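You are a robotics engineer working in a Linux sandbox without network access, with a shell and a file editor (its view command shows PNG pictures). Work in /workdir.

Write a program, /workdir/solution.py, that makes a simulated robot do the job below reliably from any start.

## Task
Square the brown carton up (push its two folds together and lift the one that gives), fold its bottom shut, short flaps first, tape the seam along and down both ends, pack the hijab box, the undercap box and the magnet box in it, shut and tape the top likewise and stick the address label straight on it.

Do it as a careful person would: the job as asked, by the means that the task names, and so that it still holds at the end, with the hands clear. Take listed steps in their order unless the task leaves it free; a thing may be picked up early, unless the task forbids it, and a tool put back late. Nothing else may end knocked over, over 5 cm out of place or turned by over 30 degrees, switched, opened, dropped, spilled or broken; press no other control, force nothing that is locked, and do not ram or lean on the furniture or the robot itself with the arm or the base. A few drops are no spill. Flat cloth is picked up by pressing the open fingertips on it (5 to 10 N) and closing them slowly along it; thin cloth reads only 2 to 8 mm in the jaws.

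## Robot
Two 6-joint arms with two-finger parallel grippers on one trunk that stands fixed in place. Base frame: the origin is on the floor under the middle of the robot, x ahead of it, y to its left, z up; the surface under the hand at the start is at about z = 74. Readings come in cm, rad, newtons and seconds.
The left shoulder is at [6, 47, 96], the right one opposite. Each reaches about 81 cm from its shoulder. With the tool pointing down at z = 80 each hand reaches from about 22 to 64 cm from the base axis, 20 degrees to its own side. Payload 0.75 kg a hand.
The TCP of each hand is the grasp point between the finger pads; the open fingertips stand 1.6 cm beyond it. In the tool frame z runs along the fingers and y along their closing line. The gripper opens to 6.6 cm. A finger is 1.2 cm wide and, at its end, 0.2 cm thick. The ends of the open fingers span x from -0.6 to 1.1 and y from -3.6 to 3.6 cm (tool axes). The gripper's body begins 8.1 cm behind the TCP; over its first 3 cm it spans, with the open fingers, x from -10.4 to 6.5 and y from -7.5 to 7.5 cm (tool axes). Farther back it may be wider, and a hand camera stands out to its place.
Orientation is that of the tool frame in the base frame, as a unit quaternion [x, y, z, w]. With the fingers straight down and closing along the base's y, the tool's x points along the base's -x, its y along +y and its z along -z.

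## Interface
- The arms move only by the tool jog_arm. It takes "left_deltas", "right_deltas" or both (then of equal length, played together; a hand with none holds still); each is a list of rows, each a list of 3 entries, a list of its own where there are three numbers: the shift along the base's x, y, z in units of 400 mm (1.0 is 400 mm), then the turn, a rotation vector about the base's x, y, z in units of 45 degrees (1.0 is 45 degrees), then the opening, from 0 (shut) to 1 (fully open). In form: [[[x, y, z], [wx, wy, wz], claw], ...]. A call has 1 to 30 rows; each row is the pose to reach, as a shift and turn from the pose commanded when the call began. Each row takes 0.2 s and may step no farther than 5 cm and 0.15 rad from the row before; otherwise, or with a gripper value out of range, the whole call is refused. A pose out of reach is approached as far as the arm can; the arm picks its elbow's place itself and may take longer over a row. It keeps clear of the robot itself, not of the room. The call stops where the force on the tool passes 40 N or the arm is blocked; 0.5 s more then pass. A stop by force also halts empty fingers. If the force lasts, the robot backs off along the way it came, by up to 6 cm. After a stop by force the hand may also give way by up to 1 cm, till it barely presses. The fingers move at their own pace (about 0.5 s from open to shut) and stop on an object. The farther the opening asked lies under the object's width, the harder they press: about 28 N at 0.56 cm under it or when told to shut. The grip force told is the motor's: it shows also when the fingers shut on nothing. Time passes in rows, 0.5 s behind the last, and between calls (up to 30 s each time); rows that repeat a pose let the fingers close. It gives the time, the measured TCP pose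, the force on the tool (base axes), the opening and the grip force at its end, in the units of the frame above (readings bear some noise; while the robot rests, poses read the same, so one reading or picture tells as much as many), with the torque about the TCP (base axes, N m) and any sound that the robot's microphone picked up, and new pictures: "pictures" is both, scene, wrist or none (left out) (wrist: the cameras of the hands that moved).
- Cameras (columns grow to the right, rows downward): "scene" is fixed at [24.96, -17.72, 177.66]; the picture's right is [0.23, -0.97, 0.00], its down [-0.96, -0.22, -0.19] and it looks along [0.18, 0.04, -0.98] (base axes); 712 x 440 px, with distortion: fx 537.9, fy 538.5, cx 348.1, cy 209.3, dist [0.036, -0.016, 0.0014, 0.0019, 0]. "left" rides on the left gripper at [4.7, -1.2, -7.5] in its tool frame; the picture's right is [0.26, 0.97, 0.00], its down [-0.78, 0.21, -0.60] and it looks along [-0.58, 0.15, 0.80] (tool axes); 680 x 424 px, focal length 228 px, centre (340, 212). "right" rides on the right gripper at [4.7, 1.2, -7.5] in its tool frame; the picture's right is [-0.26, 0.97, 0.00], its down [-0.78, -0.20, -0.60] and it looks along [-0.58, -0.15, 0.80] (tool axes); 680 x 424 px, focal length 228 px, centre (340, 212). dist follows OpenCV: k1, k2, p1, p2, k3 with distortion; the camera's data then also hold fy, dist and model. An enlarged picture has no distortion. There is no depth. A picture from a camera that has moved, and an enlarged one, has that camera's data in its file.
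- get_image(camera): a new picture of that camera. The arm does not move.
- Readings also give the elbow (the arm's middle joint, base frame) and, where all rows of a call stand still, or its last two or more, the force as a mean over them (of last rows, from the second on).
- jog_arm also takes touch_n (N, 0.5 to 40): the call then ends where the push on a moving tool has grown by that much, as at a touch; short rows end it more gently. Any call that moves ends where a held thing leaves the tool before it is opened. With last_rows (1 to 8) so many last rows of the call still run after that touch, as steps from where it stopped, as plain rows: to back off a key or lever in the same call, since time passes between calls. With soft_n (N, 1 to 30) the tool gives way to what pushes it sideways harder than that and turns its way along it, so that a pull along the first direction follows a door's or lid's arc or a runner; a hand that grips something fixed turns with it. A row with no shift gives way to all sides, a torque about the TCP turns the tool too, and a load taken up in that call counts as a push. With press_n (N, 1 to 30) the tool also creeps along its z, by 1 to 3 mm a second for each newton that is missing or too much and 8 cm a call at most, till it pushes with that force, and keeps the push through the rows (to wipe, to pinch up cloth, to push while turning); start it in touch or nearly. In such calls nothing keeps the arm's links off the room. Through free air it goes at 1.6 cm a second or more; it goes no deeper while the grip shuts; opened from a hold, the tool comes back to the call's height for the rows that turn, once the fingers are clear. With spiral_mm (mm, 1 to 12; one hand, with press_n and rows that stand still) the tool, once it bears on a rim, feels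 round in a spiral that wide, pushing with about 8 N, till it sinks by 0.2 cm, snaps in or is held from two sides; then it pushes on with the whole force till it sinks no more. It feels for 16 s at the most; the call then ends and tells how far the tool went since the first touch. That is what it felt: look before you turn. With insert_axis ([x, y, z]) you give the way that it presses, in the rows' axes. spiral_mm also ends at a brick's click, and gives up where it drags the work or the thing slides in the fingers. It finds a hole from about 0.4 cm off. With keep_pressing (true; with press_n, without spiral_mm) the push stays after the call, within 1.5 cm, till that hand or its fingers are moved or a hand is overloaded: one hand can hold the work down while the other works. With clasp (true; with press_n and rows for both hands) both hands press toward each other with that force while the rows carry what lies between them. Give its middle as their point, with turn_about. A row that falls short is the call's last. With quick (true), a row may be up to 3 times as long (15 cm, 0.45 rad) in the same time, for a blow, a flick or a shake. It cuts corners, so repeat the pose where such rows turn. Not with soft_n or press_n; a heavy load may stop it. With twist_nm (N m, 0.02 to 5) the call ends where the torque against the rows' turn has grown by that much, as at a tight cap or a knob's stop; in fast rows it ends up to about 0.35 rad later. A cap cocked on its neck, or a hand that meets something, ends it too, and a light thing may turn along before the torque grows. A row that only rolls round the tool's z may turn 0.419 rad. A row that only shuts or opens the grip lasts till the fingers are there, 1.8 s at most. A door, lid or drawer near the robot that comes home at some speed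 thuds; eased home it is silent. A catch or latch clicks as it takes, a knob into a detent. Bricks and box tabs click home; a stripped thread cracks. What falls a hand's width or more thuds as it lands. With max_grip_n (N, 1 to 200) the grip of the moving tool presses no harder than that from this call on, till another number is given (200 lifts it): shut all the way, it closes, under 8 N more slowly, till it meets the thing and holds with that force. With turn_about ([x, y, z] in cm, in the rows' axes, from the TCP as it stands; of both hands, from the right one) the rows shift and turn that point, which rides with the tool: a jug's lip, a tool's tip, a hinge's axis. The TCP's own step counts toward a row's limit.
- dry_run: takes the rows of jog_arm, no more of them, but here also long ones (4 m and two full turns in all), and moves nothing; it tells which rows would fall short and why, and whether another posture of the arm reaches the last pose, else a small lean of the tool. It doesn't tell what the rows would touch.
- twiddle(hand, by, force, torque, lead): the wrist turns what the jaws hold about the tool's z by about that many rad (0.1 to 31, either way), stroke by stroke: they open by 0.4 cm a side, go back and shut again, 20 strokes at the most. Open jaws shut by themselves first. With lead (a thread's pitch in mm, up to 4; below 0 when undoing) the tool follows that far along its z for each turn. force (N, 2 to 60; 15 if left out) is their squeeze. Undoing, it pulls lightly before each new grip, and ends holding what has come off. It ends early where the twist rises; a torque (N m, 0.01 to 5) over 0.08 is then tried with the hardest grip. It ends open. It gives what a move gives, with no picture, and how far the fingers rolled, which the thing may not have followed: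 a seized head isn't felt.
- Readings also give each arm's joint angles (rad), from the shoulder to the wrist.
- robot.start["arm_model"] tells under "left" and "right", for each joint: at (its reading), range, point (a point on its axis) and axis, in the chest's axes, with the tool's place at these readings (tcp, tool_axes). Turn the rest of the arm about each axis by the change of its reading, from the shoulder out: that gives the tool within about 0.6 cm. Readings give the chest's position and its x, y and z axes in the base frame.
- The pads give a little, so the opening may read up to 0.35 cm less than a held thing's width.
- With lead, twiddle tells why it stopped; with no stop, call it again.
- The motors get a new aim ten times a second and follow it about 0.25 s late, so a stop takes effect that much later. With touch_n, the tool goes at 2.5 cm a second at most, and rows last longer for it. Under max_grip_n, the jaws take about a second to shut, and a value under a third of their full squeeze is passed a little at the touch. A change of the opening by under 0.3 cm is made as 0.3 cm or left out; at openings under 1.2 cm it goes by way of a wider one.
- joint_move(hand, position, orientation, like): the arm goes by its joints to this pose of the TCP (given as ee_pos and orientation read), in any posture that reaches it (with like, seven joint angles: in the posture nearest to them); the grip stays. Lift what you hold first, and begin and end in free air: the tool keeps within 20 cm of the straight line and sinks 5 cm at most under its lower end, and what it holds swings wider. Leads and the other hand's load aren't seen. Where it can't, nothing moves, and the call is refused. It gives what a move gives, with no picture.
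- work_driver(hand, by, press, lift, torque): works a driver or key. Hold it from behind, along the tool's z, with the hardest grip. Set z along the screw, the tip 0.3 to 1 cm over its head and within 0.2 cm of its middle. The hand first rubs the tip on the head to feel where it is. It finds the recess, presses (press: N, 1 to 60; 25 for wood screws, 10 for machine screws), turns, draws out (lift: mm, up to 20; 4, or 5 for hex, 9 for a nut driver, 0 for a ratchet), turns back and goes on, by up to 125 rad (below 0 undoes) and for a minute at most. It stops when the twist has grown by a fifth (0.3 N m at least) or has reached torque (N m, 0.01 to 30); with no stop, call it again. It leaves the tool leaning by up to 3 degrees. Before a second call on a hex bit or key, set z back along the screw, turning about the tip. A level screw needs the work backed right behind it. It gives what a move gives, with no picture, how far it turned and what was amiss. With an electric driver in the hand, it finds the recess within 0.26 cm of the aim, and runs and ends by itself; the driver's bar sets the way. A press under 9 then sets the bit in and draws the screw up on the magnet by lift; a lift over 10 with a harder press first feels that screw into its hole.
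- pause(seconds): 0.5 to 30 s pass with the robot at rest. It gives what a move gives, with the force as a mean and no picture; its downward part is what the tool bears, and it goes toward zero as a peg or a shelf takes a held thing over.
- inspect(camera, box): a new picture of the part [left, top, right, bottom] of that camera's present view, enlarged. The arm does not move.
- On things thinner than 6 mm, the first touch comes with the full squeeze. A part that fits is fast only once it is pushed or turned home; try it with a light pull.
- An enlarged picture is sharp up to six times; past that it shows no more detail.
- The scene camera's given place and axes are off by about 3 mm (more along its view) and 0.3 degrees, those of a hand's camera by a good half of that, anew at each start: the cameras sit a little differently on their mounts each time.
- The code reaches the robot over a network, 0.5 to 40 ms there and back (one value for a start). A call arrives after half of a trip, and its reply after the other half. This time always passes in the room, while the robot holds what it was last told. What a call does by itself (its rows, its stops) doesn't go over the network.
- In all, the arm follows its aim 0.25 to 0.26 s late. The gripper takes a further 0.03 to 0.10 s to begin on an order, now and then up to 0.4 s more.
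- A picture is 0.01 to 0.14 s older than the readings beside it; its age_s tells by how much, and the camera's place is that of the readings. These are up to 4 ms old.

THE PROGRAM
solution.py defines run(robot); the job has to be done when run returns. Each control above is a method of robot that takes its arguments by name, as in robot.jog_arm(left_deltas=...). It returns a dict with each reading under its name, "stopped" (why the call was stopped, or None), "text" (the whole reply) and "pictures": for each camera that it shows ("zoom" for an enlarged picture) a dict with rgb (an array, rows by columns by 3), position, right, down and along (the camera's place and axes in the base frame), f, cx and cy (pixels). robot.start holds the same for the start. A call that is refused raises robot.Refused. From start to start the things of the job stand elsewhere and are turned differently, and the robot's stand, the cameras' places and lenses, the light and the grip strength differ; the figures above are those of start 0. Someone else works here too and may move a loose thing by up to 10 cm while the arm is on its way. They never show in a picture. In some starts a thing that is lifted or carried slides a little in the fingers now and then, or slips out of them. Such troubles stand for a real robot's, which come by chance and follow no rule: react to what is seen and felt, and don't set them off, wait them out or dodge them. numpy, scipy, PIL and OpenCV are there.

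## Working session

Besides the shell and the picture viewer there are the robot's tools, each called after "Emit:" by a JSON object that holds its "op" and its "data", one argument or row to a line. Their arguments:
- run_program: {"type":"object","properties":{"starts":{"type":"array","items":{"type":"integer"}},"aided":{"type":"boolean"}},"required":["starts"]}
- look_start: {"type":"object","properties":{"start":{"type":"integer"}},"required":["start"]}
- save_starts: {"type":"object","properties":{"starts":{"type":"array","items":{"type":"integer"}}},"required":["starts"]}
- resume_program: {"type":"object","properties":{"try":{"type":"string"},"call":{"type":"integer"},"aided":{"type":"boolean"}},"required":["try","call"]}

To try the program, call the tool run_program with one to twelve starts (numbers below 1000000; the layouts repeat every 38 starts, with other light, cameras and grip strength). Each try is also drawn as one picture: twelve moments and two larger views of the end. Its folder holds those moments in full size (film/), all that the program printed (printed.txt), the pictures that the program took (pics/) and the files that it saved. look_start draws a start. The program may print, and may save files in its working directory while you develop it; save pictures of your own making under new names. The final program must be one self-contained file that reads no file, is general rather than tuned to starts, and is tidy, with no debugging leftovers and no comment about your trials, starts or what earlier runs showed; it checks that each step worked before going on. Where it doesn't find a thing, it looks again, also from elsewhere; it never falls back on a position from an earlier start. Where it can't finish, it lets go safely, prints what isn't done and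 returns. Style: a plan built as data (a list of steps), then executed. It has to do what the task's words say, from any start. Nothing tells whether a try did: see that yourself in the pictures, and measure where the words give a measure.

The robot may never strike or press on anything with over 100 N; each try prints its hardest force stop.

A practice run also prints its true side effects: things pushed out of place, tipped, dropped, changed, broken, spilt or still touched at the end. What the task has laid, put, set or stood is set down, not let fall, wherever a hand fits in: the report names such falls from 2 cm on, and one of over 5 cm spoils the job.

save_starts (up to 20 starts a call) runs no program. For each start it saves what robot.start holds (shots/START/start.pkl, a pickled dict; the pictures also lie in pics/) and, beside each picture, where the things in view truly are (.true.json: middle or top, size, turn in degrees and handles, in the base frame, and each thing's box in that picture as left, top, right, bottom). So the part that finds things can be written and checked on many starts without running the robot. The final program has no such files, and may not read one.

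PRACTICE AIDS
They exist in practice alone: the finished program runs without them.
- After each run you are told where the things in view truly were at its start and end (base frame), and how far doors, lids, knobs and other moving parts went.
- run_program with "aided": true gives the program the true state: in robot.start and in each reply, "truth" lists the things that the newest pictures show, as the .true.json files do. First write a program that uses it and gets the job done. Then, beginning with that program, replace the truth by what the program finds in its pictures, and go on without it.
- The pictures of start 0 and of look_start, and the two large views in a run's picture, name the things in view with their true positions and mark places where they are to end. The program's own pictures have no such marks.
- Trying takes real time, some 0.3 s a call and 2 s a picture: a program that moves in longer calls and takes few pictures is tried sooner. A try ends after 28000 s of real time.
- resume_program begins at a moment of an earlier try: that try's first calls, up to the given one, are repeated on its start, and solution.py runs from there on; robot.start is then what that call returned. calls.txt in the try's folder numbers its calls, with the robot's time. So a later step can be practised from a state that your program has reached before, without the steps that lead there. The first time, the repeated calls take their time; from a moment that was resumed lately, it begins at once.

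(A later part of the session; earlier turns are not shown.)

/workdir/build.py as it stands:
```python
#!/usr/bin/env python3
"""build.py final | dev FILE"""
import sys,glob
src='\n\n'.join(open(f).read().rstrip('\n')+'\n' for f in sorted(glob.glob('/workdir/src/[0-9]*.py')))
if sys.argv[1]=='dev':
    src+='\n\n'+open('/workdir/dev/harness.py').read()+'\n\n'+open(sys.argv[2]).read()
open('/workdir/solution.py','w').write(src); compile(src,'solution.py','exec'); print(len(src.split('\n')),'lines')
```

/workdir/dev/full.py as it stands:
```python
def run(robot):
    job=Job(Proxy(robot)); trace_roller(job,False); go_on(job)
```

```bash
cd /workdir; cat src/90_plan.py src/40_job.py
```

```text
# --------------------------------------------------------------------------------------------
# The plan
# --------------------------------------------------------------------------------------------

Step = namedtuple('Step', 'what action tries', defaults=(4,))

PLAN = [
    Step('find the things', survey, 2),
    Step('move the boxes out of the way', make_room, 6),
    Step('square the carton up', square_up),
    Step('stand the carton bottom up', stand_bottom_up),
    Step('fold the short bottom flaps', fold_short_flaps),
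    Step('fold the long bottom flaps', fold_long_flaps),
    Step('tape the bottom', tape_seam),
    Step('see that the tape gun is back', tidy_gun_away, 2),
    Step('see that the boxes are out of the way', keep_room),
    Step('turn the carton over', turn_over),
    Step('spread the long top flaps', spread_long_flaps),
    *(Step(f'pack the {box.name}', partial(pack, box=box)) for box in BOXES),
    Step('fold the short top flaps', fold_short_flaps),
    Step('fold the long top flaps', fold_long_flaps),
    Step('tape the top', tape_seam),
    Step('see that the tape gun is back', tidy_gun_away, 2),
    Step('stick the label on', label_carton),
    Step('see that the label is straight', check_label, 2),
]


def back_off(job):
    """Takes the low hands off whatever they touch: back along the fingers, and then up."""
    low = {arm: arm.pose._replace(push=ZERO) for arm in job.body.arms if arm.place()[2] < TABLE + 27}
    if low:
        for up, speed in ((1.5, 1.5), (13.5, 2.5)):
            job.body.move([{arm: within_reach(arm.hand, moved(pose, up * Z - 3 * pose.R[:, 2]), 6)
                            for arm, pose in low.items()}], speed=speed, may_stop=True)


def put_things_down(job):
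    """Puts the tape gun or a box that a hand still holds back where it was taken from."""
    if job.gun_hold and holds_gun(job):
        put_gun_back(job)
    job.right.empty()
    job.gun_hold = None
    if job.held not in (None, 'label'):
        if holds_box(job, job.held.box):
            set_box_down(job, job.held.origin)
        else:
            let_go(job)
    if job.held is None:
        job.left.empty()


def attempt(job, action):
    """Runs an action. Gives what went wrong, or None."""
    try:
        action(job)
    except (Trouble, job.robot.Refused) as trouble:
        return str(trouble)
    return None


def carry_out(job, step):
    for _ in range(step.tries):
        trouble = attempt(job, step.action)
        if trouble is None:
            return True
        print(f'Trying to {step.what}: {trouble}.')
        for remedy in (back_off, put_things_down):
            attempt(job, remedy)
    return False


def run(robot):
    job, undone = Job(robot), list(PLAN)
    while undone and carry_out(job, undone[0]):
        undone.pop(0)
    attempt(job, Job.stand_clear)
    print('Not done: ' + '; '.join(step.what for step in undone) + '.' if undone else 'All done.')
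# --------------------------------------------------------------------------------------------
# Looking around
# --------------------------------------------------------------------------------------------

WORK_AREA = grid((30, 62), (-58, 32), TABLE + 3, 4).reshape(-1, 3)


def shadow(hand, pose, eye, points):
    """The share of the points that an arm at this pose hides from the eye."""
    _, _, joints = chain(hand, postures(hand, pose)[0])
    parts = [(a + (b - a) * share, 5.5) for a, b in ((joints[1], joints[2]), (joints[2], joints[3]))
             for share in (0.25, 0.5, 0.75, 1)]
    parts += [(pose.p - back * pose.R[:, 2], radius) for back, radius in ((2, 5), (10, 10))]
    rays = (points - eye) / np.linalg.norm(points - eye, axis=1, keepdims=True)
    return np.any([np.linalg.norm(np.cross(rays, centre - eye), axis=1) < radius
                   for centre, radius in parts], axis=0).mean()


def rest_pose(hand, eye, points):
    """A high pose near the shoulder from which the arm hides the least of the points."""
    def pose(swing, out):
        way = heading(MIRROR[hand] * swing)
        return tip_at(SHOULDER[hand] + out * way + 9 * Z, lean(way, 0))

    options = [(swing, 25) for swing in (25, 10, -10, -35, -60, -85, 55, 85)] + [(83, 44)]
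    return pose(*min(options, key=lambda option: shadow(hand, pose(*option), eye, points)
                     + abs(option[0] - 25) / 5000 + option[1] / 500))


def camera_pose(hand, eye, target, top):
    """The pose that puts a hand's camera at eye, looking at target, its fingers toward top."""
    side = MIRROR[hand]
    right, along = unit((-0.26 * side, 0.97, 0)), unit((-0.58, -0.15 * side, 0.8))
    sight = unit(target - eye)
    across = unit(np.cross(top, sight))
    R = (np.column_stack([across, np.cross(sight, across), sight])
         @ np.array([right, np.cross(along, right), along]))
    R = matrix(rotvec(R))
    return Pose(eye - R @ (4.7, 1.2 * side, -7.5), R)


def fingertip_offset(view, pose):
    """How far the tip of the shut fingers is seen from where the readings put it, or None."""
    tip, (x, _, z) = pose.p + TIP * pose.R[:, 2], pose.R.T
    sight = unit(tip - view.eye)
    ahead = unit(z - (z @ sight) * sight)
    aside = np.cross(sight, ahead)
    patch = grid((-4.5, 3), (-3.5, 3.5), 0, 0.05)
    grey = np.maximum(view.robot(), view.likeness(GREY))
    grey = view.sample(grey, tip + patch[..., :1] * ahead + patch[..., 1:2] * aside) > 0.5
    labels, _ = ndimage.label(ndimage.binary_opening(grey, np.ones((5, 5))))
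    finger = patch[np.isin(labels, labels[0][labels[0] > 0])]
    if not len(finger) or finger[:, 0].max() > 2.5:
        return None
    end = finger[:, 0].max()
    last = finger[finger[:, 0] > end - 1.0]
    if np.ptp(last[:, 1]) > 2.6:
        return None
    return (end + 0.3 - 0.6 * abs(x @ ahead)) * ahead + last[:, 1].mean() * aside


class Job:
    """The robot, and what it knows about the things on the table."""

    def __init__(self, robot):
        self.robot, self.room = robot, Room()
        self.body = Body(robot, self.room)
        self.left, self.right = self.body.arms
        self.camera_error = (ZERO, ZERO)
        self.scene = View(robot.start['pictures']['scene'])
        self.found_in = self.carton_view = None
        self.carton = self.gun = self.label = self.rim = self.flaps = None
        self.squaring = self.standing = self.flipping = self.held = self.gun_hold = self.gun_home = None
        self.boxes = {}

    def look(self):
        self.scene = View(self.robot.get_image(camera='scene')['pictures']['scene'], *self.camera_error)
        return self.scene

    def zoom(self, point, radius):
        """An enlarged scene picture round a point."""
        size = self.scene.size
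        half = np.minimum(radius * self.scene.scale(point) * size / size[1], size / 2)
        middle = np.clip(self.scene.project(point), half, size - half)
        box = np.r_[middle - half, middle + half].round().astype(int).tolist()
        picture = self.robot.inspect(camera='scene', box=box)['pictures']['zoom']
        return View(picture, *self.camera_error, self.scene.balance)

    def wrist_view(self, arm):
        picture = self.robot.get_image(camera=arm.hand)['pictures'][arm.hand]
        twist, eye = arm.pose.R @ arm.reported.R.T, vec(*picture['position'])
        return View(picture, arm.pose.p + twist @ (eye - arm.reported.p) - eye, rotvec(twist))

    def stand_clear(self, points=WORK_AREA, arms=None):
        """Takes the arms out of the scene camera's sight of the points."""
        rests = {arm: rest_pose(arm.hand, self.scene.eye, points) for arm in arms or self.body.arms}
        rests = {arm: pose for arm, pose in rests.items() if norm(pose.p - arm.goal.p) > 0.5}
        if rests:
            self.body.travel([rests])

    def views(self, point, radius, wide=False):
        """Ever new views of a part of the table: from the scene camera, then from a hand."""
        self.stand_clear(point + grid((-radius, radius), (-radius, radius), 0, 3).reshape(-1, 3))
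        if not wide:
            yield self.zoom(point, 1.2 * radius)
        yield self.look()
        arm = self.left if point[1] > -3 else self.right
        for swing in (0, 50, -50):
            way = heading(bearing(point - SHOULDER[arm.hand]) + swing)
            poses = [camera_pose(arm.hand, point - back * way + 27 * Z, point + 6 * way, Z)
                     for back in (6, 12, 18, 24)]
            poses = [pose._replace(grip=1) for pose in poses
                     if best_posture(arm.hand, [pose])[1] > 0
                     and self.room.clearance(outer_points(pose._replace(grip=1))) > 3]
            if poses and not len(arm.extent):
                self.body.reach(arm, poses[0])
                self.body.go(arm, Pose())
                yield self.wrist_view(arm)

    def find(self, name, finder, point, radius, wide=False):
        for view in self.views(point, radius, wide):
            found = finder(view)
            if found:
                self.found_in = view
                return found
        raise Trouble(f'the {name} is not to be seen')


class Calibration:
    """A Kalman filter for the offsets of the arms' joints and the error of the scene camera."""

    JOINTS = {'left': slice(0, 6), 'right': slice(6, 12)}
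    SHIFT, TWIST = slice(12, 15), slice(15, 18)

    def __init__(self):
        self.state = np.zeros(18)
        joints = np.radians([2, 1.5, 2, 4.5, 3, 2])
        self.spread = np.diag(np.r_[joints, joints, [0.35] * 3, [0.005] * 3] ** 2)
        # With the fingers straight down, the readings place the tool well.
        for hand, out in itertools.product(self.JOINTS, (25, 50)):
            q = postures(hand, Pose(SHOULDER[hand] + vec(out, 0, -18), lean(X, 0)))[0]
            rows = np.zeros((3, 18))
            rows[:, self.JOINTS[hand]] = jacobian(hand, q)[:3]
            self.update(rows / 0.35, np.zeros(3))

    def rows(self, hand, q, eye):
        """How the fingertip's place in the picture depends on the state, in units of its noise."""
        pose = chain(hand, q)[0]
        sight = pose.p + TIP * pose.R[:, 2] - eye
        rows = np.zeros((3, 18))
        rows[:, self.JOINTS[hand]] = jacobian(hand, q, TIP * Z)[:3]
        rows[:, self.SHIFT], rows[:, self.TWIST] = -np.eye(3), np.cross(sight, np.eye(3)).T
        return (np.eye(3) - np.outer(unit(sight), unit(sight))) @ rows / 0.15

    def surprise(self, rows):
        return rows @ self.spread @ rows.T + np.eye(len(rows))

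    def update(self, rows, error):
        """Takes in a measurement, unless it is too far from what was expected."""
        weight = np.linalg.inv(self.surprise(rows))
        if error @ weight @ error > 25:
            return False
        gain = self.spread @ rows.T @ weight
        self.state, self.spread = self.state + gain @ error, self.spread - gain @ rows @ self.spread
        return True


def showing_poses(job, arm):
    """Poses that show the shut fingers to the scene camera against something that is not grey."""
    scene, options = job.scene, []
    grey = np.maximum(scene.robot(), scene.likeness(GREY))
    around = grid((-2.8, 2.8), (-2.8, 2.8), 0, 0.4).reshape(-1, 3) @ scene.axes
    tips = [vec(x, y, TABLE + up) for x in (34, 41, 48) for y in range(-35, 26, 6) for up in (11, 16, 25)]
    tips = [tip for tip in tips if scene.sample(grey, tip + around, outside=1.0).mean() < 0.02]
    for tip, swing, tilt in itertools.product(tips, (-55, -25, 0, 25, 55), (45, 68)):
        pose = tip_at(tip, lean(heading(bearing(tip - SHOULDER[arm.hand]) + swing), tilt), 0)
        q, points = postures(arm.hand, pose)[0], outer_points(pose)
        if (slack(arm.hand, pose) > 5 and abs(unit(tip - scene.eye) @ pose.R[:, 2]) < 0.5
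                and q[WRIST_BEND] > 0.3 and best_posture(arm.hand, [pose])[1] > 0.1
                and points[:, 0].max() < 56 and points[:, 2].min() > TABLE + 10.5):
            options.append((pose, q))
    return options


def calibrate(job):
    """Shows the fingertips to the scene camera to learn how far the readings are off."""
    calibration = Calibration()
    for arm in job.body.arms:
        job.stand_clear()
        options, sightings = showing_poses(job, arm), 0
        for _ in range(min(9, len(options))):
            gains = [np.linalg.det(calibration.surprise(calibration.rows(arm.hand, q, job.scene.eye)))
                     for _, q in options]
            pose, _ = options.pop(int(np.argmax(gains)))
            job.body.reach(arm, pose)
            job.body.go(arm, Pose())
            view = job.zoom(pose.p, 8)
            offset = fingertip_offset(view, arm.pose)
            if offset is not None:
                sightings += calibration.update(calibration.rows(arm.hand, arm.joints, view.eye),
                                                offset / 0.15)
            for each in job.body.arms:
                each.offsets = calibration.state[calibration.JOINTS[each.hand]]
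            job.camera_error = calibration.state[calibration.SHIFT], calibration.state[calibration.TWIST]
            if sightings == 5:
                break
        if sightings < 2:
            raise Trouble(f'the scene camera does not show the {arm.hand} fingertips')


def find_flat_carton(job):
    guess = job.carton or Place(43, -16, -100)
    job.carton = job.find('flat carton', lambda view: fit_flat_carton(view, guess, 18, 50),
                          vec(43, -20, TABLE), 22, wide=True)
    job.room.blocks['carton'] = Block(job.carton.shifted(WIDTH / 2), LENGTH + WIDTH, 2 * TUBE, 1.3)


def note_box(job, box, place):
    job.boxes[box] = place
    job.room.blocks[box.name] = Block(place, *box.size)


def find_box(job, box):
    if box in job.boxes:
        point, radius = job.boxes[box].at(), 16
    else:
        point, radius = vec(45, 15, TABLE), 22
    place = job.find(box.name, lambda view: spot_box(view, box), point, radius, wide=True)
    closer = fit_box(job.zoom(place.at(up=2), 9), box, place, 2, 90)
    note_box(job, box, closer[0] if closer else place)


def find_boxes(job):
    for box in job.boxes:
        find_box(job, box)


def find_gun(job):
    guess = job.gun or Place(50, -50, 5)
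    job.gun = job.find('tape gun', lambda view: fit_gun(view, guess, 16, 32) or spot_gun(view),
                       guess.at(), 18, wide=True)
    note_gun(job)


def note_gun(job):
    job.room.blocks['gun'] = Block(job.gun.shifted(6.5, -0.5), 19, 12.5, 5.8)
    job.room.blocks['gun handle'] = Block(job.gun.shifted(-8.8, -1.8), 13.5, 3.2, 4.2)


def find_label(job):
    point = job.label.at() if job.label else vec(60, 18, TABLE)
    job.label = job.find('address label', spot_label, point + FEEDER_HEIGHT * Z, 16, wide=True)
    job.room.blocks['feeder'] = Block(job.label.shifted(2.6), 12, 12, FEEDER_HEIGHT)
    job.room.blocks['label'] = Block(job.label, *LABEL_SIZE, FEEDER_HEIGHT)


def chart_table(job):
    """Finds the table's near edge, and what else stands on it."""
    job.stand_clear()
    view, room = job.look(), job.room
    room.blocks = {name: block for name, block in room.blocks.items() if name not in Room.UNSEEN}
    cells = room.cells()
    wood = view.sample(view.likeness(WOOD), cells) > 0.5
    lanes = wood[:, (cells[0, :, 1] > -50) & (cells[0, :, 1] < 25)]
    step = ndimage.correlate1d(lanes.mean(axis=1), [-1, -1, -1, 1, 1, 1])[:50]
    room.edge = float(cells[np.argmax(step), 0, 0])
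    known = np.any([hidden(block.place.local(cells), block.place.local(view.eye),
                           cuboid((block.length + 1.2, block.width + 1.2, block.height + 0.2)))
                    for block in room.blocks.values()], axis=0)
    seen = (view.sample(view.robot(), cells, outside=1.0) < 0.3) & (cells[..., 0] > room.edge + 1)
    bare = view.sample(view.likeness(BARE_TABLE), cells) > 0.5
    clutter = ndimage.binary_closing(~bare, iterations=2) & seen & ~known
    clutter = ndimage.binary_opening(ndimage.binary_fill_holes(clutter), np.ones((3, 3)))
    clutter &= (cells[..., 1] > job.gun.y - 4) | (cells[..., 0] > job.gun.x + 20)
    # The foot of a shiny thing mirrors the table, so only its upper part shows.
    behind = cells + (cells - view.eye) * 2 / (view.eye[2] - TABLE)
    clutter |= room.read(clutter.astype(float), behind) > 0.4
    free = ndimage.binary_closing(bare | known, iterations=1) & (cells[..., 0] > room.edge) & ~clutter
    sheets = ndimage.binary_closing(view.sample(view.likeness(WHITE), cells) > 0.5, iterations=3)
    room.chart(clutter, ndimage.binary_opening(sheets & clutter, iterations=6), free)


def survey(job):
    job.stand_clear()
    job.look()
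    calibrate(job)
    find_flat_carton(job)
    find_gun(job)
    find_label(job)
    for box in BOXES:
        find_box(job, box)
    chart_table(job)
    job.squaring = squaring_place(job)
```

```bash
cd /workdir; cat src/50_carton.py
```

```text
# --------------------------------------------------------------------------------------------
# Making up the carton
# --------------------------------------------------------------------------------------------

SQUARE_ANGLES = range(60, 121, 3)
MOVABLE = ['carton'] + [box.name for box in BOXES]
FOLD_GRIP = 0.6
OUTER_FINGER, INNER_FINGER = (vec(0, side * FOLD_GRIP * OPENING / 2, TIP) for side in (-1, 1))


def each_side(job, pose):
    """A waypoint for both hands: pose is given 1 for the left hand and -1 for the right."""
    return {job.left: pose(1), job.right: pose(-1)}


def lifted(waypoint, height):
    return {arm: moved(pose, height * Z) for arm, pose in waypoint.items()}


def note_carton(job, place, height):
    job.carton = place
    half = SIDE - FLAP * sin_cos(min(job.flaps.near, job.flaps.far, 0))[0] if job.rim else TUBE
    job.room.blocks['carton'] = Block(place, 2 * END, 2 * half, height)


def find_lying_carton(job):
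    place, angle = job.find('squared carton', lambda view: fit_lying_carton(
        view, job.carton, 8, SQUARE_ANGLES), job.carton.at(up=8), 19)
    note_carton(job, place.shifted(WIDTH / 2 * sin_cos(angle)[1]), WIDTH + 0.5)
    job.carton_view = job.found_in
    return angle


def find_carton(job, expected=None):
    """Finds the standing carton and how its flaps stand."""
    def fit(view):
        fits = (fit_standing_carton(view, job.rim, job.carton, expected or job.flaps, reach) for reach in (11, 22))
        return next(filter(None, fits), None)

    place, job.flaps = job.find('carton', fit, job.carton.at(up=job.rim - 3), 18)
    note_carton(job, place, job.rim + FLAP * max(sin_cos(angle)[1] for angle in job.flaps[:4]))
    job.carton_view = job.found_in


def confirm_carton(job):
    """Makes sure that nobody has moved the squared carton while the hands were on their way."""
    faces = standing_carton(job.rim, job.flaps) if job.rim else lying_carton(90)
    edges = Edges(job.look()).without_robot()
    seen, score = edges.fit(faces, job.carton, 10, 20)
    here = edges.fit(faces, job.carton, 0.8, 2)[1]
    log('   confirm', rnd(job.carton.local(seen.at())), round(seen.yaw - job.carton.yaw), round(score, 2), round(here, 2))
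    if (not seen.near(job.carton, 1.5, 4) and score > 1.12 * here
            and edges.novelty(Edges(job.carton_view), faces, seen) > 0.06):
        raise Trouble('the carton is no longer where it was')


def squaring_poses(job, place):
    """The left fingers as a stop at one fold, and the outer right finger behind the other."""
    lifter = lean(-place.u, 20, 90)
    behind = place.at(LENGTH / 2 + WIDTH + 1.8, -1)
    return {job.left: tip_at(place.at(-LENGTH / 2 - 1.7, -1), lean(place.u, 36, -90), 0),
            job.right: Pose(behind - lifter @ OUTER_FINGER, lifter, FOLD_GRIP)}


# Where both hands hold the carton's ends: how high and how far across, how far they are rolled
# about its length, and how far each is tilted about the line through its fingertips.
# The fingertips bear the carton's weight only at tilts up to about 15 degrees.
Hold = namedtuple('Hold', 'up across roll tilts')
LYING_HOLD, STOOD_UP_HOLD = Hold(10.2, -2, 0, (10, 10)), Hold(TUBE + 2, 2.5, 90, (8, -8))
FLIP_HOLD, FLIPPED_HOLD = Hold(11, 0, 188, (-11, -11)), Hold(6.85, 0, 8, (11, 11))
SHIFTING_HOLD = Hold(14.5, 0, 90, (13, -13))


def clasp(job, place, hold, gap=0.0, squeeze=0.0):
    """Both hands with their fingertips on the carton's ends."""
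    def pose(side):
        way = side * place.u
        R = turn(-place.u, hold.roll) @ lean(way, 90 - hold.tilts[side < 0])
        return tip_at(place.at(0, hold.across, hold.up) - (END + 0.05 + gap) * way, R, 0.6, squeeze * way)

    return each_side(job, pose)


def cradle(job, place, gap=0.0, squeeze=0.0, rim=UPRIGHT, diagonal=1):
    """Both hands with their open fingers astride two opposite corners of the standing carton."""
    def pose(side):
        middle, way = place.at(up=rim - 3.45), side * unit(place.u - diagonal * place.n)
        corner = middle - side * (END * place.u - diagonal * SIDE * place.n)
        return tip_at(corner + (1.9 - gap) * way, lean(way, 50), 0.7, squeeze * unit(middle - corner))

    return each_side(job, pose)


def flat_points(place):
    along = (-LENGTH / 2, LENGTH / 2 + WIDTH)
    return place.world(grid(along, (-TUBE, TUBE), 1, 1.5).reshape(-1, 3))


def hands_points(waypoints):
    return np.vstack([outer_points(pose) for waypoint in waypoints for pose in waypoint.values()])


def squaring_points(job, place):
    """The low points that the carton and the hands take up while it is squared and picked up."""
    hands = [squaring_poses(job, place)] + [clasp(job, place, LYING_HOLD, gap) for gap in (0, 2)]
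    leaning = np.vstack([grid((-LENGTH / 2 - up,) * 2, (-TUBE, TUBE), up, 1.5)[0] for up in range(9)])
    return np.vstack([flat_points(place), hands_points(hands), place.world(leaning)])


def squaring_place(job):
    def merit(place):
        room = job.room.clearance(squaring_points(job, place), MOVABLE)
        return min(1.0, room), place.x, min(2.0, room), -abs(place.y - min(job.carton.y, -13))

    return max((Place(max(x, job.room.edge + 9), y, -90) for x in (40, 38, 36) for y in range(-17, -5)),
               key=merit)


def floor_points(place):
    return place.world(grid((-END - 1.5, END + 1.5), (-SIDE - 1.5, SIDE + 1.5), 1, 1.5).reshape(-1, 3))


def bottom_up_place(upright):
    """The place for work on the bottom that goes with a place for work on the upright carton."""
    return Place(upright.x, min(upright.y, -6), -52)


def working_place(job):
    return job.standing if job.rim == UPRIGHT else bottom_up_place(job.standing)


def standing_points(job, place):
    """The low points that the standing carton takes up, and the hands that shift it."""
    return np.vstack([floor_points(place), floor_points(bottom_up_place(place)),
                      floor_points(taping_place(job)),
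                      hands_points([cradle(job, place, 2)])])


def flipping_points(job, place):
    """The low points that the carton and the hands take up while it is turned over."""
    hands = [clasp(job, place, hold, gap) for hold in (FLIP_HOLD, FLIPPED_HOLD) for gap in (0, 2)]
    return np.vstack([floor_points(place), hands_points(hands)])


def roomiest(job, places, points, enough):
    """Those of the places whose points keep that clear of the fixed things, or come nearest to it."""
    room = [min(enough, job.room.clearance(points(job, place), MOVABLE)) for place in places]
    return [place for place, clearance in zip(places, room) if clearance > max(room) - 0.3]


def standing_places(job):
    """Places where both arms can work on the upright carton, the best first."""
    return roomiest(job, [Place(max(x, job.room.edge + 7), y, yaw)
                          for x, y, yaw in ((37, -4, -49), (37, -6, -50), (36, -8, -51))], standing_points, 0)


def flipping_places(job):
    """Places where both arms can turn the carton over and then shift it, the best first."""
    places = [Place(max(x, job.room.edge + 8), y, -73)
              for x, y in ((41, -10), (39, -13), (37, -16), (42, -7), (42, -4))]
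    return roomiest(job, [place for place in places if slack('left', cradle(job, place)[job.left]) > 4],
                    flipping_points, 1.5)


# Where the left and the right fingertips may bear on the flat carton to slide it, the best first.
SLIDING_POINTS = [((-6, -3.5), (17, 3)), ((-3, -7), (15, 6)), ((2, -9), (13, 9))]


def sliding_poses(job, points, place, up=1.1, push=0):
    """The hands with their fingertips on those points of the flat carton that are not None."""
    leans = lean(heading(-80), 36, -90), lean(heading(75), 15)
    return {arm: tip_at(place.at(*point, up), R, 0, -push * Z)
            for arm, point, R in zip(job.body.arms, points, leans) if point}


def next_slide(job, start, goal):
    """Where the hands bear for a slide, and its end. The right hand alone brings it within reach."""
    def usable(points, place):
        left, right = sliding_poses(job, points, place).values()
        return (slack('left', left) > 5.5 and job.room.clearance(outer_points(left), MOVABLE) > 1
                and min(left.p[0], right.p[0]) > max(job.room.edge + 4, 30))

    towards = unit(goal.at() - start.at() + 4 * Y)
    for distance, share, points in itertools.product(range(20), (1, 0.7, 0.4), SLIDING_POINTS):
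        place = Place(*(start.at() + distance * towards)[:2], start.yaw)
        end = goal if share == 1 else place.toward(goal, share)
        if usable(points, place) and usable(points, end):
            if distance:
                return (None, (WIDTH / 2, 0)), Place(*(place.at() + 2 * towards)[:2], start.yaw)
            return points, end
    return SLIDING_POINTS[0], goal


def aimed_off(aim, goal, reached):
    """Where to aim next for a goal, after aiming like this has brought a thing that far."""
    return Place(*(aim + np.clip(np.subtract(goal, reached), (-1, -1, -5), (1, 1, 5))))


def slide_flat_carton(job):
    """Slides the flat carton under the fingertips to where both hands can work on it."""
    body, goal, aim = job.body, job.squaring, job.squaring
    find_flat_carton(job)
    for _ in range(7):
        start = job.carton
        if start.near(goal, 1.5, 5):
            return
        points, end = next_slide(job, start, aim)
        hands = partial(sliding_poses, job, points)
        body.travel([hands(start, 5), hands(end)])
        body.settle(*hands(start))
        seen = fit_flat_carton(job.look(), start, 2, 5)
        stayed = seen and seen.near(start, 1.2, 3)
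        if stayed:
            body.move([hands(start), hands(start, push=6)], speed=1)
            body.move([hands(start.toward(end, share), push=6) for share in np.linspace(0.2, 1, 5)],
                      speed=1, spin=0.05)
            body.move([hands(end), hands(end, 8)], speed=2)
        find_flat_carton(job)
        if stayed and end is aim:
            aim = aimed_off(aim, goal, job.carton)
    if not job.carton.near(goal, 2.5, 7):
        raise Trouble('the flat carton does not slide into place')


def on_arc(hinge, u, angle, radius=WIDTH):
    sin, cos = sin_cos(angle)
    return hinge + radius * (cos * u + sin * Z)


def raise_fold(job, finger_height):
    """Pushes the two folds together and lifts the right one until the carton is square.

    Gives the hinge that the fold turns about, or None if the carton stayed flat.
    """
    body, left, right, u = job.body, job.left, job.right, job.carton.u
    down = squaring_poses(job, job.carton)
    body.travel([lifted(down, 7), down])
    body.move([lifted(down, 1.5)])
    body.settle(left, right)
    seen = fit_flat_carton(job.look(), job.carton, 2, 5)
    if not seen or not seen.near(job.carton, 0.7, 2.5):
        body.move([lifted(down, 8)])
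        return None
    right.point = OUTER_FINGER
    body.move([lifted(down, 0.9)], speed=0.6)
    body.touch_down(body.arms, 1.75, 0.25)
    body.move([{left: Pose(left.pose.p - 0.3 * Z), right: Pose(right.pose.p + finger_height * Z)}],
              speed=0.7)
    for _ in range(4):
        body.shift(right, -0.81 * u)
        body.level(right)
    body.shift(right, -1.8 * u, speed=0.7)
    hinge = right.place() - WIDTH * u - 0.52 * Z

    def arc(angle, inward, ahead=0.5):
        return right.at(on_arc(hinge, u, angle, WIDTH - inward) - ahead * u, down[right].R)

    body.go(right, arc(14, 1.8, 0), arc(14, 0, 4), speed=0.6)
    body.go(right, arc(25, 2.8), arc(40, 2.2), arc(55, 1.6), speed=1.2)
    seen = fit_lying_carton(job.zoom(job.carton.at(4, 0, 6), 22), job.carton, 2, range(2, 80, 4))
    if seen and seen[1] > 30:
        body.go(right, arc(65, 1.4), arc(75, 1.3), arc(86, 1.3), speed=1.2)
        return hinge
    body.go(right, arc(40, 1), arc(20, 0), arc(10, -1), arc(10, -3), speed=1.2)
    body.move([lifted(down, 8)], speed=2)
    right.empty()
    return None


def bend_past_square(job, hinge):
    """Rolls the right hand out of the fold onto the top wall, and leans the carton over with it."""
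    body, left, right, place = job.body, job.left, job.right, job.carton
    fold, stop, u = right.place(), left.goal.p, place.u
    angle = math.degrees(math.acos((fold - hinge) @ u / WIDTH))
    body.go(right, right.at(fold, turn(place.n, 6) @ lean(place.n, 0), push=-4 * u - 6 * Z), spin=0.06)
    right.point = INNER_FINGER
    hinge = fold - FOLD_GRIP * OPENING * u + 0.3 * Z - on_arc(ZERO, u, angle)

    def on_top(angle, down, ahead=0.0):
        return right.at(on_arc(hinge, u, angle), turn(place.n, -10) @ lean(place.n, 18),
                        push=-ahead * u - down * Z)

    body.go(right, on_top(angle, 12, 4), spin=0.06)
    body.go(left, Pose(stop - 2 * u + Z), Pose(stop - 14 * u + 14 * Z))
    body.go(right, on_top(92, 12, 4), on_top(102, 11, 2.5), on_top(112, 9.5, 1), on_top(123, 8),
            on_top(135, 7), speed=1.2)
    body.wait(30)
    body.go(right, on_top(122, 5), on_top(110, 3), on_top(98, 2), on_top(92, 0), speed=1.2)
    body.shift(right, 6 * Z, speed=2)
    right.empty()


def square_up(job):
    for finger_height in (0.88, 0.8, 0.96, 0.88, 0.72, 1.04):
        slide_flat_carton(job)
        hinge = raise_fold(job, finger_height)
        if hinge is not None:
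            break
    else:
        raise Trouble('the flat carton does not open')
    bend_past_square(job, hinge)
    note_carton(job, job.carton, WIDTH + 0.5)
    if abs(find_lying_carton(job) - 90) > 13:
        raise Trouble('the carton does not stay square')


def move_carton(job, stages, force):
    """Squeezes the carton between both hands and takes it through the stages.

    Each stage gives the hands' poses for a gap to the carton or a squeeze on it.
    """
    body, first, last = job.body, stages[0], stages[-1]
    spread = job.rim and min(job.flaps.near, job.flaps.far) < -15
    approach = [lifted(first(9), 12), first(9), first(2)] if spread else [lifted(first(4), 16), first(2)]
    retreat = [last(9), lifted(last(9), 12)] if spread else [lifted(last(3.5), 2), lifted(last(4.5), 16)]
    way = first(0, 1)[job.left].push
    body.travel(approach + [stage() for stage in stages])
    confirm_carton(job)
    body.move(approach[1:])
    body.settle(job.left, job.right)
    body.move([first()], speed=1)
    squeeze = force
    for _ in range(4):
        body.move([first(0, squeeze)], speed=1)
        # The softer an arm is, the better it tells the force.
        missing = force - np.average([-job.left.force() @ way, job.right.force() @ way],
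                                     weights=[arm.give(way) ** 2 for arm in body.arms])
        log('   squeeze', round(squeeze, 1), 'missing', round(missing, 1), 'F', rnd(job.left.force()), rnd(job.right.force()), 'lag', rnd([job.left.lag() @ way, -job.right.lag() @ way]), 'give', round(job.left.give(way), 2), round(job.right.give(way), 2))
        squeeze = float(np.clip(squeeze + 1.1 * missing, force - 4, force + 6))
        if abs(missing) < 1:
            break
    if abs(missing) > 3:
        body.move(approach[::-1], speed=2)
        raise Trouble('the hands do not get hold of the carton')
    body.move([stage(0, squeeze) for stage in stages[:-1]], speed=2)
    body.move([last(0, squeeze), last(), last(2)], speed=1)
    body.move(retreat, speed=3, may_stop=True)


def carry_carton(job, stages, force):
    """Carries the carton by its ends through places, each with its hold."""
    move_carton(job, [partial(clasp, job, *stage) for stage in stages], force)


def raised(hold, height):
    return hold._replace(up=hold.up + height)


def place_to_clasp(job, hold, planned):
    """The carton's place, or one a little nearer to the planned one if the hands need that room."""
    across = np.clip(job.carton.local(planned.at())[1], -1, 1)
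    yaw = job.carton.yaw + np.clip(planned.yaw - job.carton.yaw, -5, 5)
    nearer = job.carton.shifted(0, across)._replace(yaw=yaw)
    return max((job.carton.toward(nearer, share) for share in (0, 0.5, 1)), key=lambda place: min(
        1.0, job.room.clearance(hands_points([clasp(job, place, hold, gap) for gap in (0, 2, 4)]), ['carton'])))


def rolling_hold(job, place):
    """A hold high enough for the carton's outer edge to swing clear of all things as it is stood up."""
    radius = math.hypot(TUBE - LYING_HOLD.across, LYING_HOLD.up)
    arc = vec(*((along, radius * cos - 1, -radius * sin) for along in np.linspace(-END, END, 9)
                for sin, cos in map(sin_cos, range(30, 101, 7))))
    return max((raised(STOOD_UP_HOLD, height) for height in (5.5, 7.5, 9.5, 12)), key=lambda hold: min(
        1.5, job.room.clearance(place.world(arc + hold.up * Z), ['carton'])))


def stand_bottom_up(job):
    """Lifts the squared carton by its ends and stands it on its open top flaps."""
    job.rim = None
    find_lying_carton(job)
    start, goal = place_to_clasp(job, LYING_HOLD, job.squaring), working_place(job)
    over = goal._replace(yaw=start.yaw)
    high = rolling_hold(job, over)
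    stages = [(start, LYING_HOLD), (start, LYING_HOLD._replace(up=high.up))]
    stages += [(over, Hold(high.up, 2.5 * roll / 45 - 2.5, roll, (10 - roll / 9,) * 2))
               for roll in range(0, 91, 10)]
    stages += [(over.toward(goal, share), high._replace(tilts=(8 * share, -8 * share)))
               for share in np.linspace(0.1, 1, 10)]
    carry_carton(job, stages + [(goal, raised(STOOD_UP_HOLD, up)) for up in (2, -0.2)], 5)
    job.rim, job.flaps = BOTTOM_UP, OPEN
    note_carton(job, goal, 2 * TUBE)
    find_carton(job)


def shifting_options(job, end):
    """The stages of each way to bring the carton to a place: lifted by its ends, or slid by its corners.

    Pressed at its corners, a carton with no flap folded would collapse.
    """
    way = [job.carton.toward(end, share) for share in np.linspace(0, 1, 7)]
    slid = [[partial(cradle, job, place, rim=job.rim, diagonal=diagonal) for place in way] for diagonal in (1, -1)]
    if job.rim == UPRIGHT:
        return slid + [[partial(clasp, job, place, FLIPPED_HOLD) for place in way]]
    stages = [(way[0], SHIFTING_HOLD), *((place, raised(SHIFTING_HOLD, 1.5)) for place in way), (end, SHIFTING_HOLD)]
    return [[partial(clasp, job, *stage) for stage in stages]] + (slid if job.flaps.left > 45 else [])


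def next_shift(job, goal):
    """The stages and the end of the longest shift toward a goal that the arms can make."""
    def ease(stages):
        waypoints = [stages[0](4)] + [stage() for stage in stages]
        room = job.room.clearance(hands_points(waypoints), ['carton']) + 1.5
        return min(room / 10, *(best_posture(arm.hand, [waypoint[arm] for waypoint in waypoints])[1]
                                for arm in job.body.arms))

    options = [(stages, end) for end in (job.carton.toward(goal, share) for share in (1, 0.6, 0.3))
               for stages in shifting_options(job, end)]
    return max(options, key=lambda option: min(-0.02, ease(option[0])))


def shift_carton(job, goal, distance=2.0, angle=3.5):
    """Brings the standing carton to a place, unless it is near enough."""
    aim = goal
    find_carton(job)
    for _ in range(4):
        if job.carton.near(goal, distance, angle):
            return
        stages, end = next_shift(job, aim)
        move_carton(job, stages, 4 if stages[0].func is cradle else 5)
        note_carton(job, end, job.room.blocks['carton'].height)
        find_carton(job)
        if end.near(aim, 0.1, 0.1):
            aim = aimed_off(aim, goal, job.carton)
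    if not job.carton.near(goal, distance + 1, angle + 3):
        raise Trouble('the carton does not come to its place')


def turn_over(job):
    """Lifts the carton by its ends and turns it from its top flaps onto its taped bottom."""
    job.rim, job.flaps, goal = BOTTOM_UP, SHUT, job.flipping
    shift_carton(job, goal)
    start = place_to_clasp(job, FLIP_HOLD, goal)
    stages = [(start.toward(goal, share), Hold(18.5, 0, 188 - 180 * share, (-11 * sin_cos(180 * share)[1],) * 2))
              for share in np.linspace(0, 1, 19)]
    carry_carton(job, [(start, FLIP_HOLD)] + stages + [(goal, raised(FLIPPED_HOLD, up)) for up in (2, -0.4)], 7)
    job.rim, job.flaps = UPRIGHT, OPEN
    note_carton(job, goal, UPRIGHT + FLAP)
    find_carton(job)


def fold_short_flaps(job, angle=152):
    """Folds both short flaps in and pinches each against its wall, so that they stay down."""
    shift_carton(job, working_place(job), 3, 6)
    body, place, hinge = job.body, job.carton, job.rim - 0.35

    def at(inward, up, push_in=0, push_down=0, grip=1.0):
        def pose(side):
            way = side * place.u
            return tip_at(place.at(0, 3, hinge + up) + (inward - END + 0.2) * way, lean(place.n, 20),
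                          grip, push_in * way - push_down * Z)
        return each_side(job, pose)

    body.travel([at(-7, 10), at(1.4, -2.8)])
    confirm_carton(job)
    body.move([at(-7, 6)])
    body.settle(job.left, job.right)
    body.move([at(-4.5, 5.7), at(-3.4, 5.5, 2), at(-1, 4.5, 2, 2), at(1, 2.7, 1, 3),
               at(1.6, 0.5, 0, 3), at(1.4, -2.8, 0, 3)], speed=1.5)
    spans = {arm: min(OPENING, 0.55 + (TABLE + hinge + 0.4 - arm.place()[2])
                      * math.tan(math.radians(180 - angle))) for arm in body.arms}
    body.move([{arm: at(span / 2 - 0.2, -2.8, 0, 2, 1 + (span / OPENING - 1) * share)[arm]
                for arm, span in spans.items()} for share in (0.3, 0.6, 1)], hold=4, may_stop=True)
    body.wait(10)
    body.move([at(1.2, -2.8)], hold=2, may_stop=True)
    body.move([at(1.2, 2), at(-5, 11)], speed=2)
    find_carton(job, job.flaps._replace(right=85, left=85, shear=0))
    if min(job.flaps.left, job.flaps.right) < 60:
        raise Trouble('the short flaps do not stay down')


def on_long_flaps(job, angles, sense, backing, gap=0.0, wide=0.0):
    """The shut fingers at the far flap (left hand) and the near one, and the ways in which they push.

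    sense is 1 to fold the flaps in and -1 to spread them. wide takes the hands farther apart.
    A hand that is backing stays at the wall under its flap.
    """
    place = job.carton

    def pose(side):
        inward, (sin, cos) = -side * place.n, sin_cos(angles[int(side < 0)])
        along, way = sin * inward + cos * Z, sense * (cos * inward - sin * Z)
        swing, tilt, offset = (-30, 55 - 9 * max(sin, 0), 0.9 + 0.6 * sense) if side > 0 else (115, 35, 0)
        hinge = place.at(offset, 0, job.rim) - (SIDE - wide * min(sin, 0)) * inward
        radius = np.interp(sin, (-0.5, 0, 0.7, 1), (5.6, 4.7, 4.7, 5.6)) if sense > 0 else 5.6
        radius = -1.5 if backing[int(side < 0)] else radius
        tip = hinge + radius * along - (gap + 0.15 + 0.45 * cos) * way
        return tip_at(tip, lean(heading(place.yaw + swing), tilt, -90 * side), 0, way)

    return each_side(job, pose)


def pushing(waypoint, forces):
    return {arm: pose._replace(push=forces.get(arm, 0) * pose.push) for arm, pose in waypoint.items()}


def bend_long_flaps(job, first, last, rest, backing=(False, False)):
    """Turns both long flaps at once, pushing as hard as it takes to keep up with them.

    The angles are those of the far flap and the near one. The hands leave them at the angles rest.
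    Tells whether the flaps gave way.
    """
    first, last, rest = (np.where(backing, 0, angles) for angles in (first, last, rest))
    body, sense, spans = job.body, np.sign(sum(last - rest)), np.abs(last - first)

    def beside(angles, gap=0.0, wide=0.0):
        return pushing(on_long_flaps(job, angles, sense, backing, gap, wide), {})

    entry = [lifted(beside(first, 3.5, 3), 6), beside(first, 3.5, 3), beside(first, 3.5)]
    body.travel(entry + [beside(first), beside(last)])
    confirm_carton(job)
    body.move(entry[1:])
    body.settle(job.left, job.right)
    body.move([beside(first, 0.3)], speed=1.5)
    forces = dict.fromkeys(body.arms, 4.5)
    for turned in np.linspace(12, spans.max(), 1 + int(spans.max() / 14)):
        waypoint = on_long_flaps(job, first + sense * np.minimum(turned, spans), sense, backing)
        for _ in range(3):
            free = body.move([pushing(waypoint, forces)], speed=1.5, may_stop=True)
            lags = {arm: (pose.p - arm.pose.p) @ pose.push for arm, pose in waypoint.items()}
            for arm, pose in waypoint.items():
                more = np.clip(0.7 * lags[arm] / arm.give(pose.push), -2.5, 2.5)
                forces[arm] = float(np.clip(forces[arm] + more, 0, 10))
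            if max(lags.values()) < 0.7 or not free:
                break
        if sum(lags.values()) > 3 or not free:
            body.move(entry[::-1], speed=1.5)
            return False
    body.wait(10)
    leaving = [beside(angles) for angles in np.linspace(last, rest, 7)] + [lifted(beside(rest, 1), 6)]
    for arms in ([job.left], [job.right]) if sense > 0 else [body.arms]:
        body.move([{arm: waypoint[arm] for arm in arms} for waypoint in leaving], speed=1.5)
    return True


def fold_long_flaps(job):
    """Folds both long flaps in, each hand backing the other's push. Of uneven flaps, folds the higher."""
    shift_carton(job, working_place(job), 3, 5)
    angles = vec(job.flaps.far, job.flaps.near)
    folded = bend_long_flaps(job, angles, 90, 20, angles > max(angles.min(), 0) + 15)
    find_carton(job, AJAR if folded else None)
    if not folded and max(job.flaps.near, job.flaps.far) < 15:
        fold_short_flaps(job)
    if not folded or min(job.flaps.near, job.flaps.far) < 35:
        raise Trouble('the long flaps do not fold down')


def spread_long_flaps(job):
    """Bends the long flaps outward, so that the hand that packs fits between them."""
    shift_carton(job, job.standing)
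    bend_long_flaps(job, np.minimum((job.flaps.far, job.flaps.near), 0), (-66, -74), -10)
    find_carton(job, Flaps(-SPREAD, 0, -SPREAD, 0))
    if max(job.flaps.near, job.flaps.far) > -20:
        raise Trouble('the long flaps do not stay spread')
```

```bash
cd /workdir; cat dev/harness.py; python build.py dev dev/full.py; cp -r src src_bak11
```

```text
import pickle,time,json,sys,traceback,os,glob
np.set_printoptions(precision=2, suppress=True, linewidth=160)
LOGF=None
def log(*a):
    global LOGF
    LOGF=LOGF or open('log.txt','w'); print(*a,file=LOGF,flush=True)
class Proxy:
    def __init__(s,robot,calls=0): s._r=robot; s.start=robot.start; s.Refused=robot.Refused; s.calls=calls; s.truth={}; s.time=robot.start.get('time',0); s._note(robot.start)
    def _note(s,r):
        if r.get('truth'):
            s.newest=r['truth']
            for t in r['truth']: s.truth[t['name']]=dict(t,call=s.calls)
        s.time=r.get('time',s.time)
    def __getattr__(s,name):
        f=getattr(s._r,name)
        def call(**k):
            s.calls+=1; r=f(**k); s._note(r)
            x=' | '.join(l for l in r['text'].split('\n') if l and not l.startswith(('time','left_','right_','chest','left joints allow','right joints allow','stop')))
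            if k.get('max_grip_n') and 'right_deltas' in k: log('   grip',r['right_gripper_force'],r['right_opening'])
            if name in('jog_arm','joint_move','pause') and (r.get('stopped') or x): log(f'   !! call {s.calls}',r.get('stopped') or '',x[:200])
            return r
        return call
def pack_state(o):
    return o
def save_job(job,tag):
    r=job.robot; job.robot=job.body.robot=None; wm=job.body.__dict__.pop('move',None)
    mod=sys.modules.get(Job.__module__)
    try:
        import io
        class P(pickle.Pickler):
            def persistent_id(s,o):
                if isinstance(o,type) and globals().get(o.__name__) is o and o.__module__==Job.__module__: return o.__name__
                if callable(o) and getattr(o,'__name__',None) and globals().get(o.__name__) is o and getattr(o,'__module__',None)==Job.__module__: return o.__name__
        with open(f'state_{tag}.pkl','wb') as f: P(f).dump((r.calls,job))
    finally:
        job.robot=job.body.robot=r
        if wm: job.body.move=wm
    log(f'== saved {tag} call {r.calls} t={r.time:.0f}')
def load_job(robot,run,tag):
    class U(pickle.Unpickler):
        def persistent_load(s,n): return globals()[n]
    d=sorted(glob.glob(f'/workdir/runs/{run}*'))[0]
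    calls,job=U(open(f'{d}/state_{tag}.pkl','rb')).load()
    job.robot=job.body.robot=Proxy(robot,calls); return job
def tr(job,name):
    return job.robot.truth.get(name)

def truth_carton(job):
    o={t['name'][13:] or 'front wall':t for t in job.robot.newest if t['name'].startswith('brown') and 'centre' in t}
    ang={''.join(w[0] for w in k.split()):round(t['now']) for k,t in o.items() if 'now' in t}
    P=None; f=o.get('front wall')
    if f and f['centre'][2]<75: P=Place(*f['centre'][:2],f['yaw'])
    elif f and job.carton:
        yaw=job.carton.yaw+wrap(f['yaw']-job.carton.yaw,180); c=vec(*f['centre']); n=heading(yaw+90)
        P=Place(*(c+n*7.55*np.sign((job.carton.at()-c)@n))[:2],yaw)
    return P,ang,f and (f['centre'][2],f['tilt'])
def spy(name,show):
    f=globals()[name]
    def g(*a,**k):
        t=time.time(); r=f(*a,**k); log('  ',name,show(r,*a),f'{time.time()-t:.1f}s'); return r
    g.__name__=name; globals()[name]=g
JOB=[None]
def rnd(x): return None if x is None else np.round(np.array(x,float),1).tolist()
def keep(kind,view,**k):
    job=JOB[0]; os.makedirs('views',exist_ok=True)
    pickle.dump(dict(kind=kind,rgb=view.rgb,eye=view.eye,axes=view.axes,focal=view.focal,centre=view.centre,lens=view.lens,balance=view.balance,truth=job.robot.newest,**k),open(f'views/{job.robot.calls:04d}_{kind}.pkl','wb'))
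def spies(job):
    JOB[0]=job
    def tc(): P,a,z=truth_carton(job); return f'TRUE {rnd(P)} {a} {z}'
    def flat(r,view,*a): return f'{rnd(r)} TRUE {rnd(truth_carton(job)[0])}'
    def lying(r,view,guess,reach,angles): keep('lying',view,guess=tuple(guess),reach=reach,angles=list(angles),true=rnd(truth_carton(job)[0])); return f'{r and (rnd(r[0]),r[1])} {tc()}'
    def standing(r,view,rim,guess,flaps,reach): keep('standing',view,rim=rim,guess=tuple(guess),flaps=tuple(flaps),reach=reach,true=rnd(truth_carton(job)[0])); return f'{r and (rnd(r[0]),tuple(r[1]))} {tc()}'
    spy('fit_flat_carton',flat); spy('fit_lying_carton',lying); spy('fit_standing_carton',standing)
def steps(job,*fs):
    for f in fs:
        name=getattr(f,'__name__',None) or f.func.__name__
        log('>>',name,f'call {job.robot.calls} t={job.robot.time:.0f}')
        try: f(job)
        except Exception as e:
            log(traceback.format_exc()[-700:]); print('FAILED',name,repr(e)); save_job(job,'fail'); return False
        save_job(job,f'{job.robot.calls}')
    return True
def watch(job,fn):
    m=job.body.move
    def move(*a,**k):
        r=m(*a,**k); fn(); return r
    job.body.move=move
def wrist_zoom(job,arm,point,px=60):
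    v=job.wrist_view(arm); c=v.project(point); b=np.r_[c-(px*1.6,px),c+(px*1.6,px)]; b=np.clip(b,0,np.r_[v.size,v.size])
    job.robot.inspect(camera=arm.hand,box=b.round().astype(int).tolist())
class Done(Exception): pass

def walls(job):
    return {''.join(w[0] for w in (t['name'][13:] or 'f w').split()):(rnd(t['centre']),round(t.get('yaw',0)),round(t.get('tilt',0)),round(t.get('now',0))) for t in job.robot.newest if t['name'].startswith('brown') and 'centre' in t and ('wall' in t['name'] or t['name']=='brown carton')}
def chop(job,fn,n=3):
    m=job.body.move
    def move(w,**k):
        r=True
        for i in range(0,len(w),n):
            r=m(w[i:i+n],**k); fn()
            if not r: break
        return r
    job.body.move=move
def nosweep(job):
    s=job.body._sweep
    def sweep_(*a):
        m=job.body.__dict__.pop('move',None); s(*a)
        if m: job.body.move=m
    job.body._sweep=sweep_
def roller_true(job,place,top):
    t=next((t for t in job.robot.newest if t['name']=='red tape gun'),None)
    if not t or not t.get('handles'): return None
    c=vec(*t['centre']); d=unit(c-vec(*t['handles'][0])); n=place.n; w=unit(-n+d*(d@n)); a=turn(w,-10.9)@d; l=np.cross(w,a)
    return rnd(place.local(c+14.2*a-5*l)-top*Z),round(math.degrees(math.asin(a@place.u))),round(math.degrees(math.asin(a@n)))
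def trace_roller(job,pics=True):
    g=Roller.go
    def go(s,tilt,point,push=ZERO):
        r=g(s,tilt,point,push); t=''
        if pics:
            job.robot.get_image(camera='scene'); P,ang,_=truth_carton(job); P=P or s.place
            t=f"TRUE {roller_true(job,P,s.top)}"
        log('   go',job.robot.calls,rnd(point),tilt,round(norm(push),1),'at',rnd(s.at()),'lead',rnd(s.lead),'pt',rnd(s.arm.point-(GUN_ROLLER-GUN_HOLD.p)@GUN_HOLD.R),'F',rnd(s.force()),'pry',round(s.twist),t,job.body.heard)
        return r
    Roller.go=go
    si=Roller.sight
    def sight(s): p=s.at(); si(s); log('   sight was',rnd(p),'now',rnd(s.at()),'TRUE',roller_true(s.job,truth_carton(s.job)[0] or s.place,s.top))
    Roller.sight=sight
def eye_at(job,arm,eye,target,px=None):
    best=max((best_posture(arm.hand,[p])[1],i,p) for i,top in enumerate((Z,X,-X,Y,-Y,-Z+0.01*X)) for p in [camera_pose(arm.hand,eye,target,top)._replace(grip=1)] if job.room.clearance(outer_points(p))>1.5 and outer_points(p)[:,2].min()>TABLE+1.5)
    log('eye',best[:2]); job.body.reach(arm,best[2]); job.body.go(arm,Pose())
    if px: wrist_zoom(job,arm,target,px)
    else: job.wrist_view(arm)
def show_tape(job):
    top=job.rim+.2; P=job.carton
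    job.stand_clear(); job.zoom(P.at(0,0,top),10)
    for arm,s in((job.left,-1),(job.right,1)):
        if not len(arm.extent): eye_at(job,arm,P.at(s*24,0,top+8),P.at(s*11.3,0,top-2),90)
    job.stand_clear()

def truth_box(job,box):
    t=next((t for t in job.robot.newest if t['name']==box.name),None)
    return t and (rnd(t['centre']),t['yaw'],t.get('tilt'))
def instrument():
    global attempt, carry_out
    att,co=attempt,carry_out
    def attempt(job,action):
        def logged(job):
            try: action(job)
            except Exception as e:
                log(f'XX call {job.robot.calls}',repr(e),' < '.join(f'{f.name}:{f.lineno}' for f in traceback.extract_tb(e.__traceback__)[:0:-1][:5])); raise
        return att(job,logged)
    def carry_out(job,step):
        i=[k for k,s in enumerate(PLAN) if s is step][0]; save_job(job,f's{i}'); log('>>',i,step.what,f'call {job.robot.calls} t={job.robot.time:.0f}',time.strftime('%H:%M:%S'))
        if i>=STOP[0]: raise Done
        return co(job,step)
    spy('look_closely',lambda r,job,box,place,d:f'{box.name} {rnd(r)} exp {rnd(place)} TRUE {truth_box(job,box)}')
    spy('nudge_box',lambda r,job,arm,pose,n:f'{arm.hand} tip {rnd(n.tip)} shift {rnd(n.shift)} press {n.press} end {rnd(n.end)} z {rnd(pose.R[:,2]*10)}')
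    spy('find_boxes',lambda r,job:' '.join(f'{b.name[0]} {rnd(p)} T {(truth_box(job,b) or (0,0))[:2]}' for b,p in job.boxes.items()))
    spy('choose_parking',lambda r,job,boxes:f'{rnd(job.standing)} {rnd(job.flipping)} '+' '.join(f'{m[0].name[0]} {rnd(m[1])} {rnd(m[3])}' for m in r))
    def gun_true(r,job,*a):
        t=next((t for t in job.robot.newest if t['name']=='red tape gun'),None)
        if not t or not t.get('handles'): return f'{r} no truth'
        p=job.right.pose; pl=GUN_HOLD; c,h=(pl.R@((vec(*q)-p.p)@p.R)+pl.p for q in (t['centre'],t['handles'][0])); d=c-h
        return f'{r} TRUE droop {round(math.degrees(math.atan2(d[2],d[0])))} centre {rnd(c)} handle {rnd(h)}'
    spy('gun_sits_well',gun_true)
STOP=[99]
def go_on(job,first=0,stop=99):
    STOP[0]=stop; spies(job); instrument(); undone=PLAN[first:]
    try:
        while undone and carry_out(job,undone[0]): undone.pop(0)
    except Done: return
    attempt(job,Job.stand_clear); print('UNDONE',undone[0].what) if undone else print('ALL DONE'); log('END',[s.what for s in undone][:1],job.robot.time,time.strftime('%H:%M:%S'))
def gun_in_hand(job,pic=False):
    job.robot.get_image(camera='scene'); t=next((t for t in job.robot.newest if t['name']=='red tape gun'),None)
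    if pic or not t: job.robot.get_image(camera='right'); t=t or next((t for t in job.robot.newest if t['name']=='red tape gun'),None)
    p=job.right.pose
    if not t or not t.get('handles'): log('   gun not seen',job.right.opening); return
    c=(vec(*t['centre'])-p.p)@p.R; h=(vec(*t['handles'][0])-p.p)@p.R; d=c-h
    log('   gun',job.robot.calls,'centre',rnd(c),'handle',rnd(h),'droop',round(math.degrees(math.atan2(d[2],abs(d[0])))),'open',job.right.opening,'tilt',t['tilt'])
3076 lines
```

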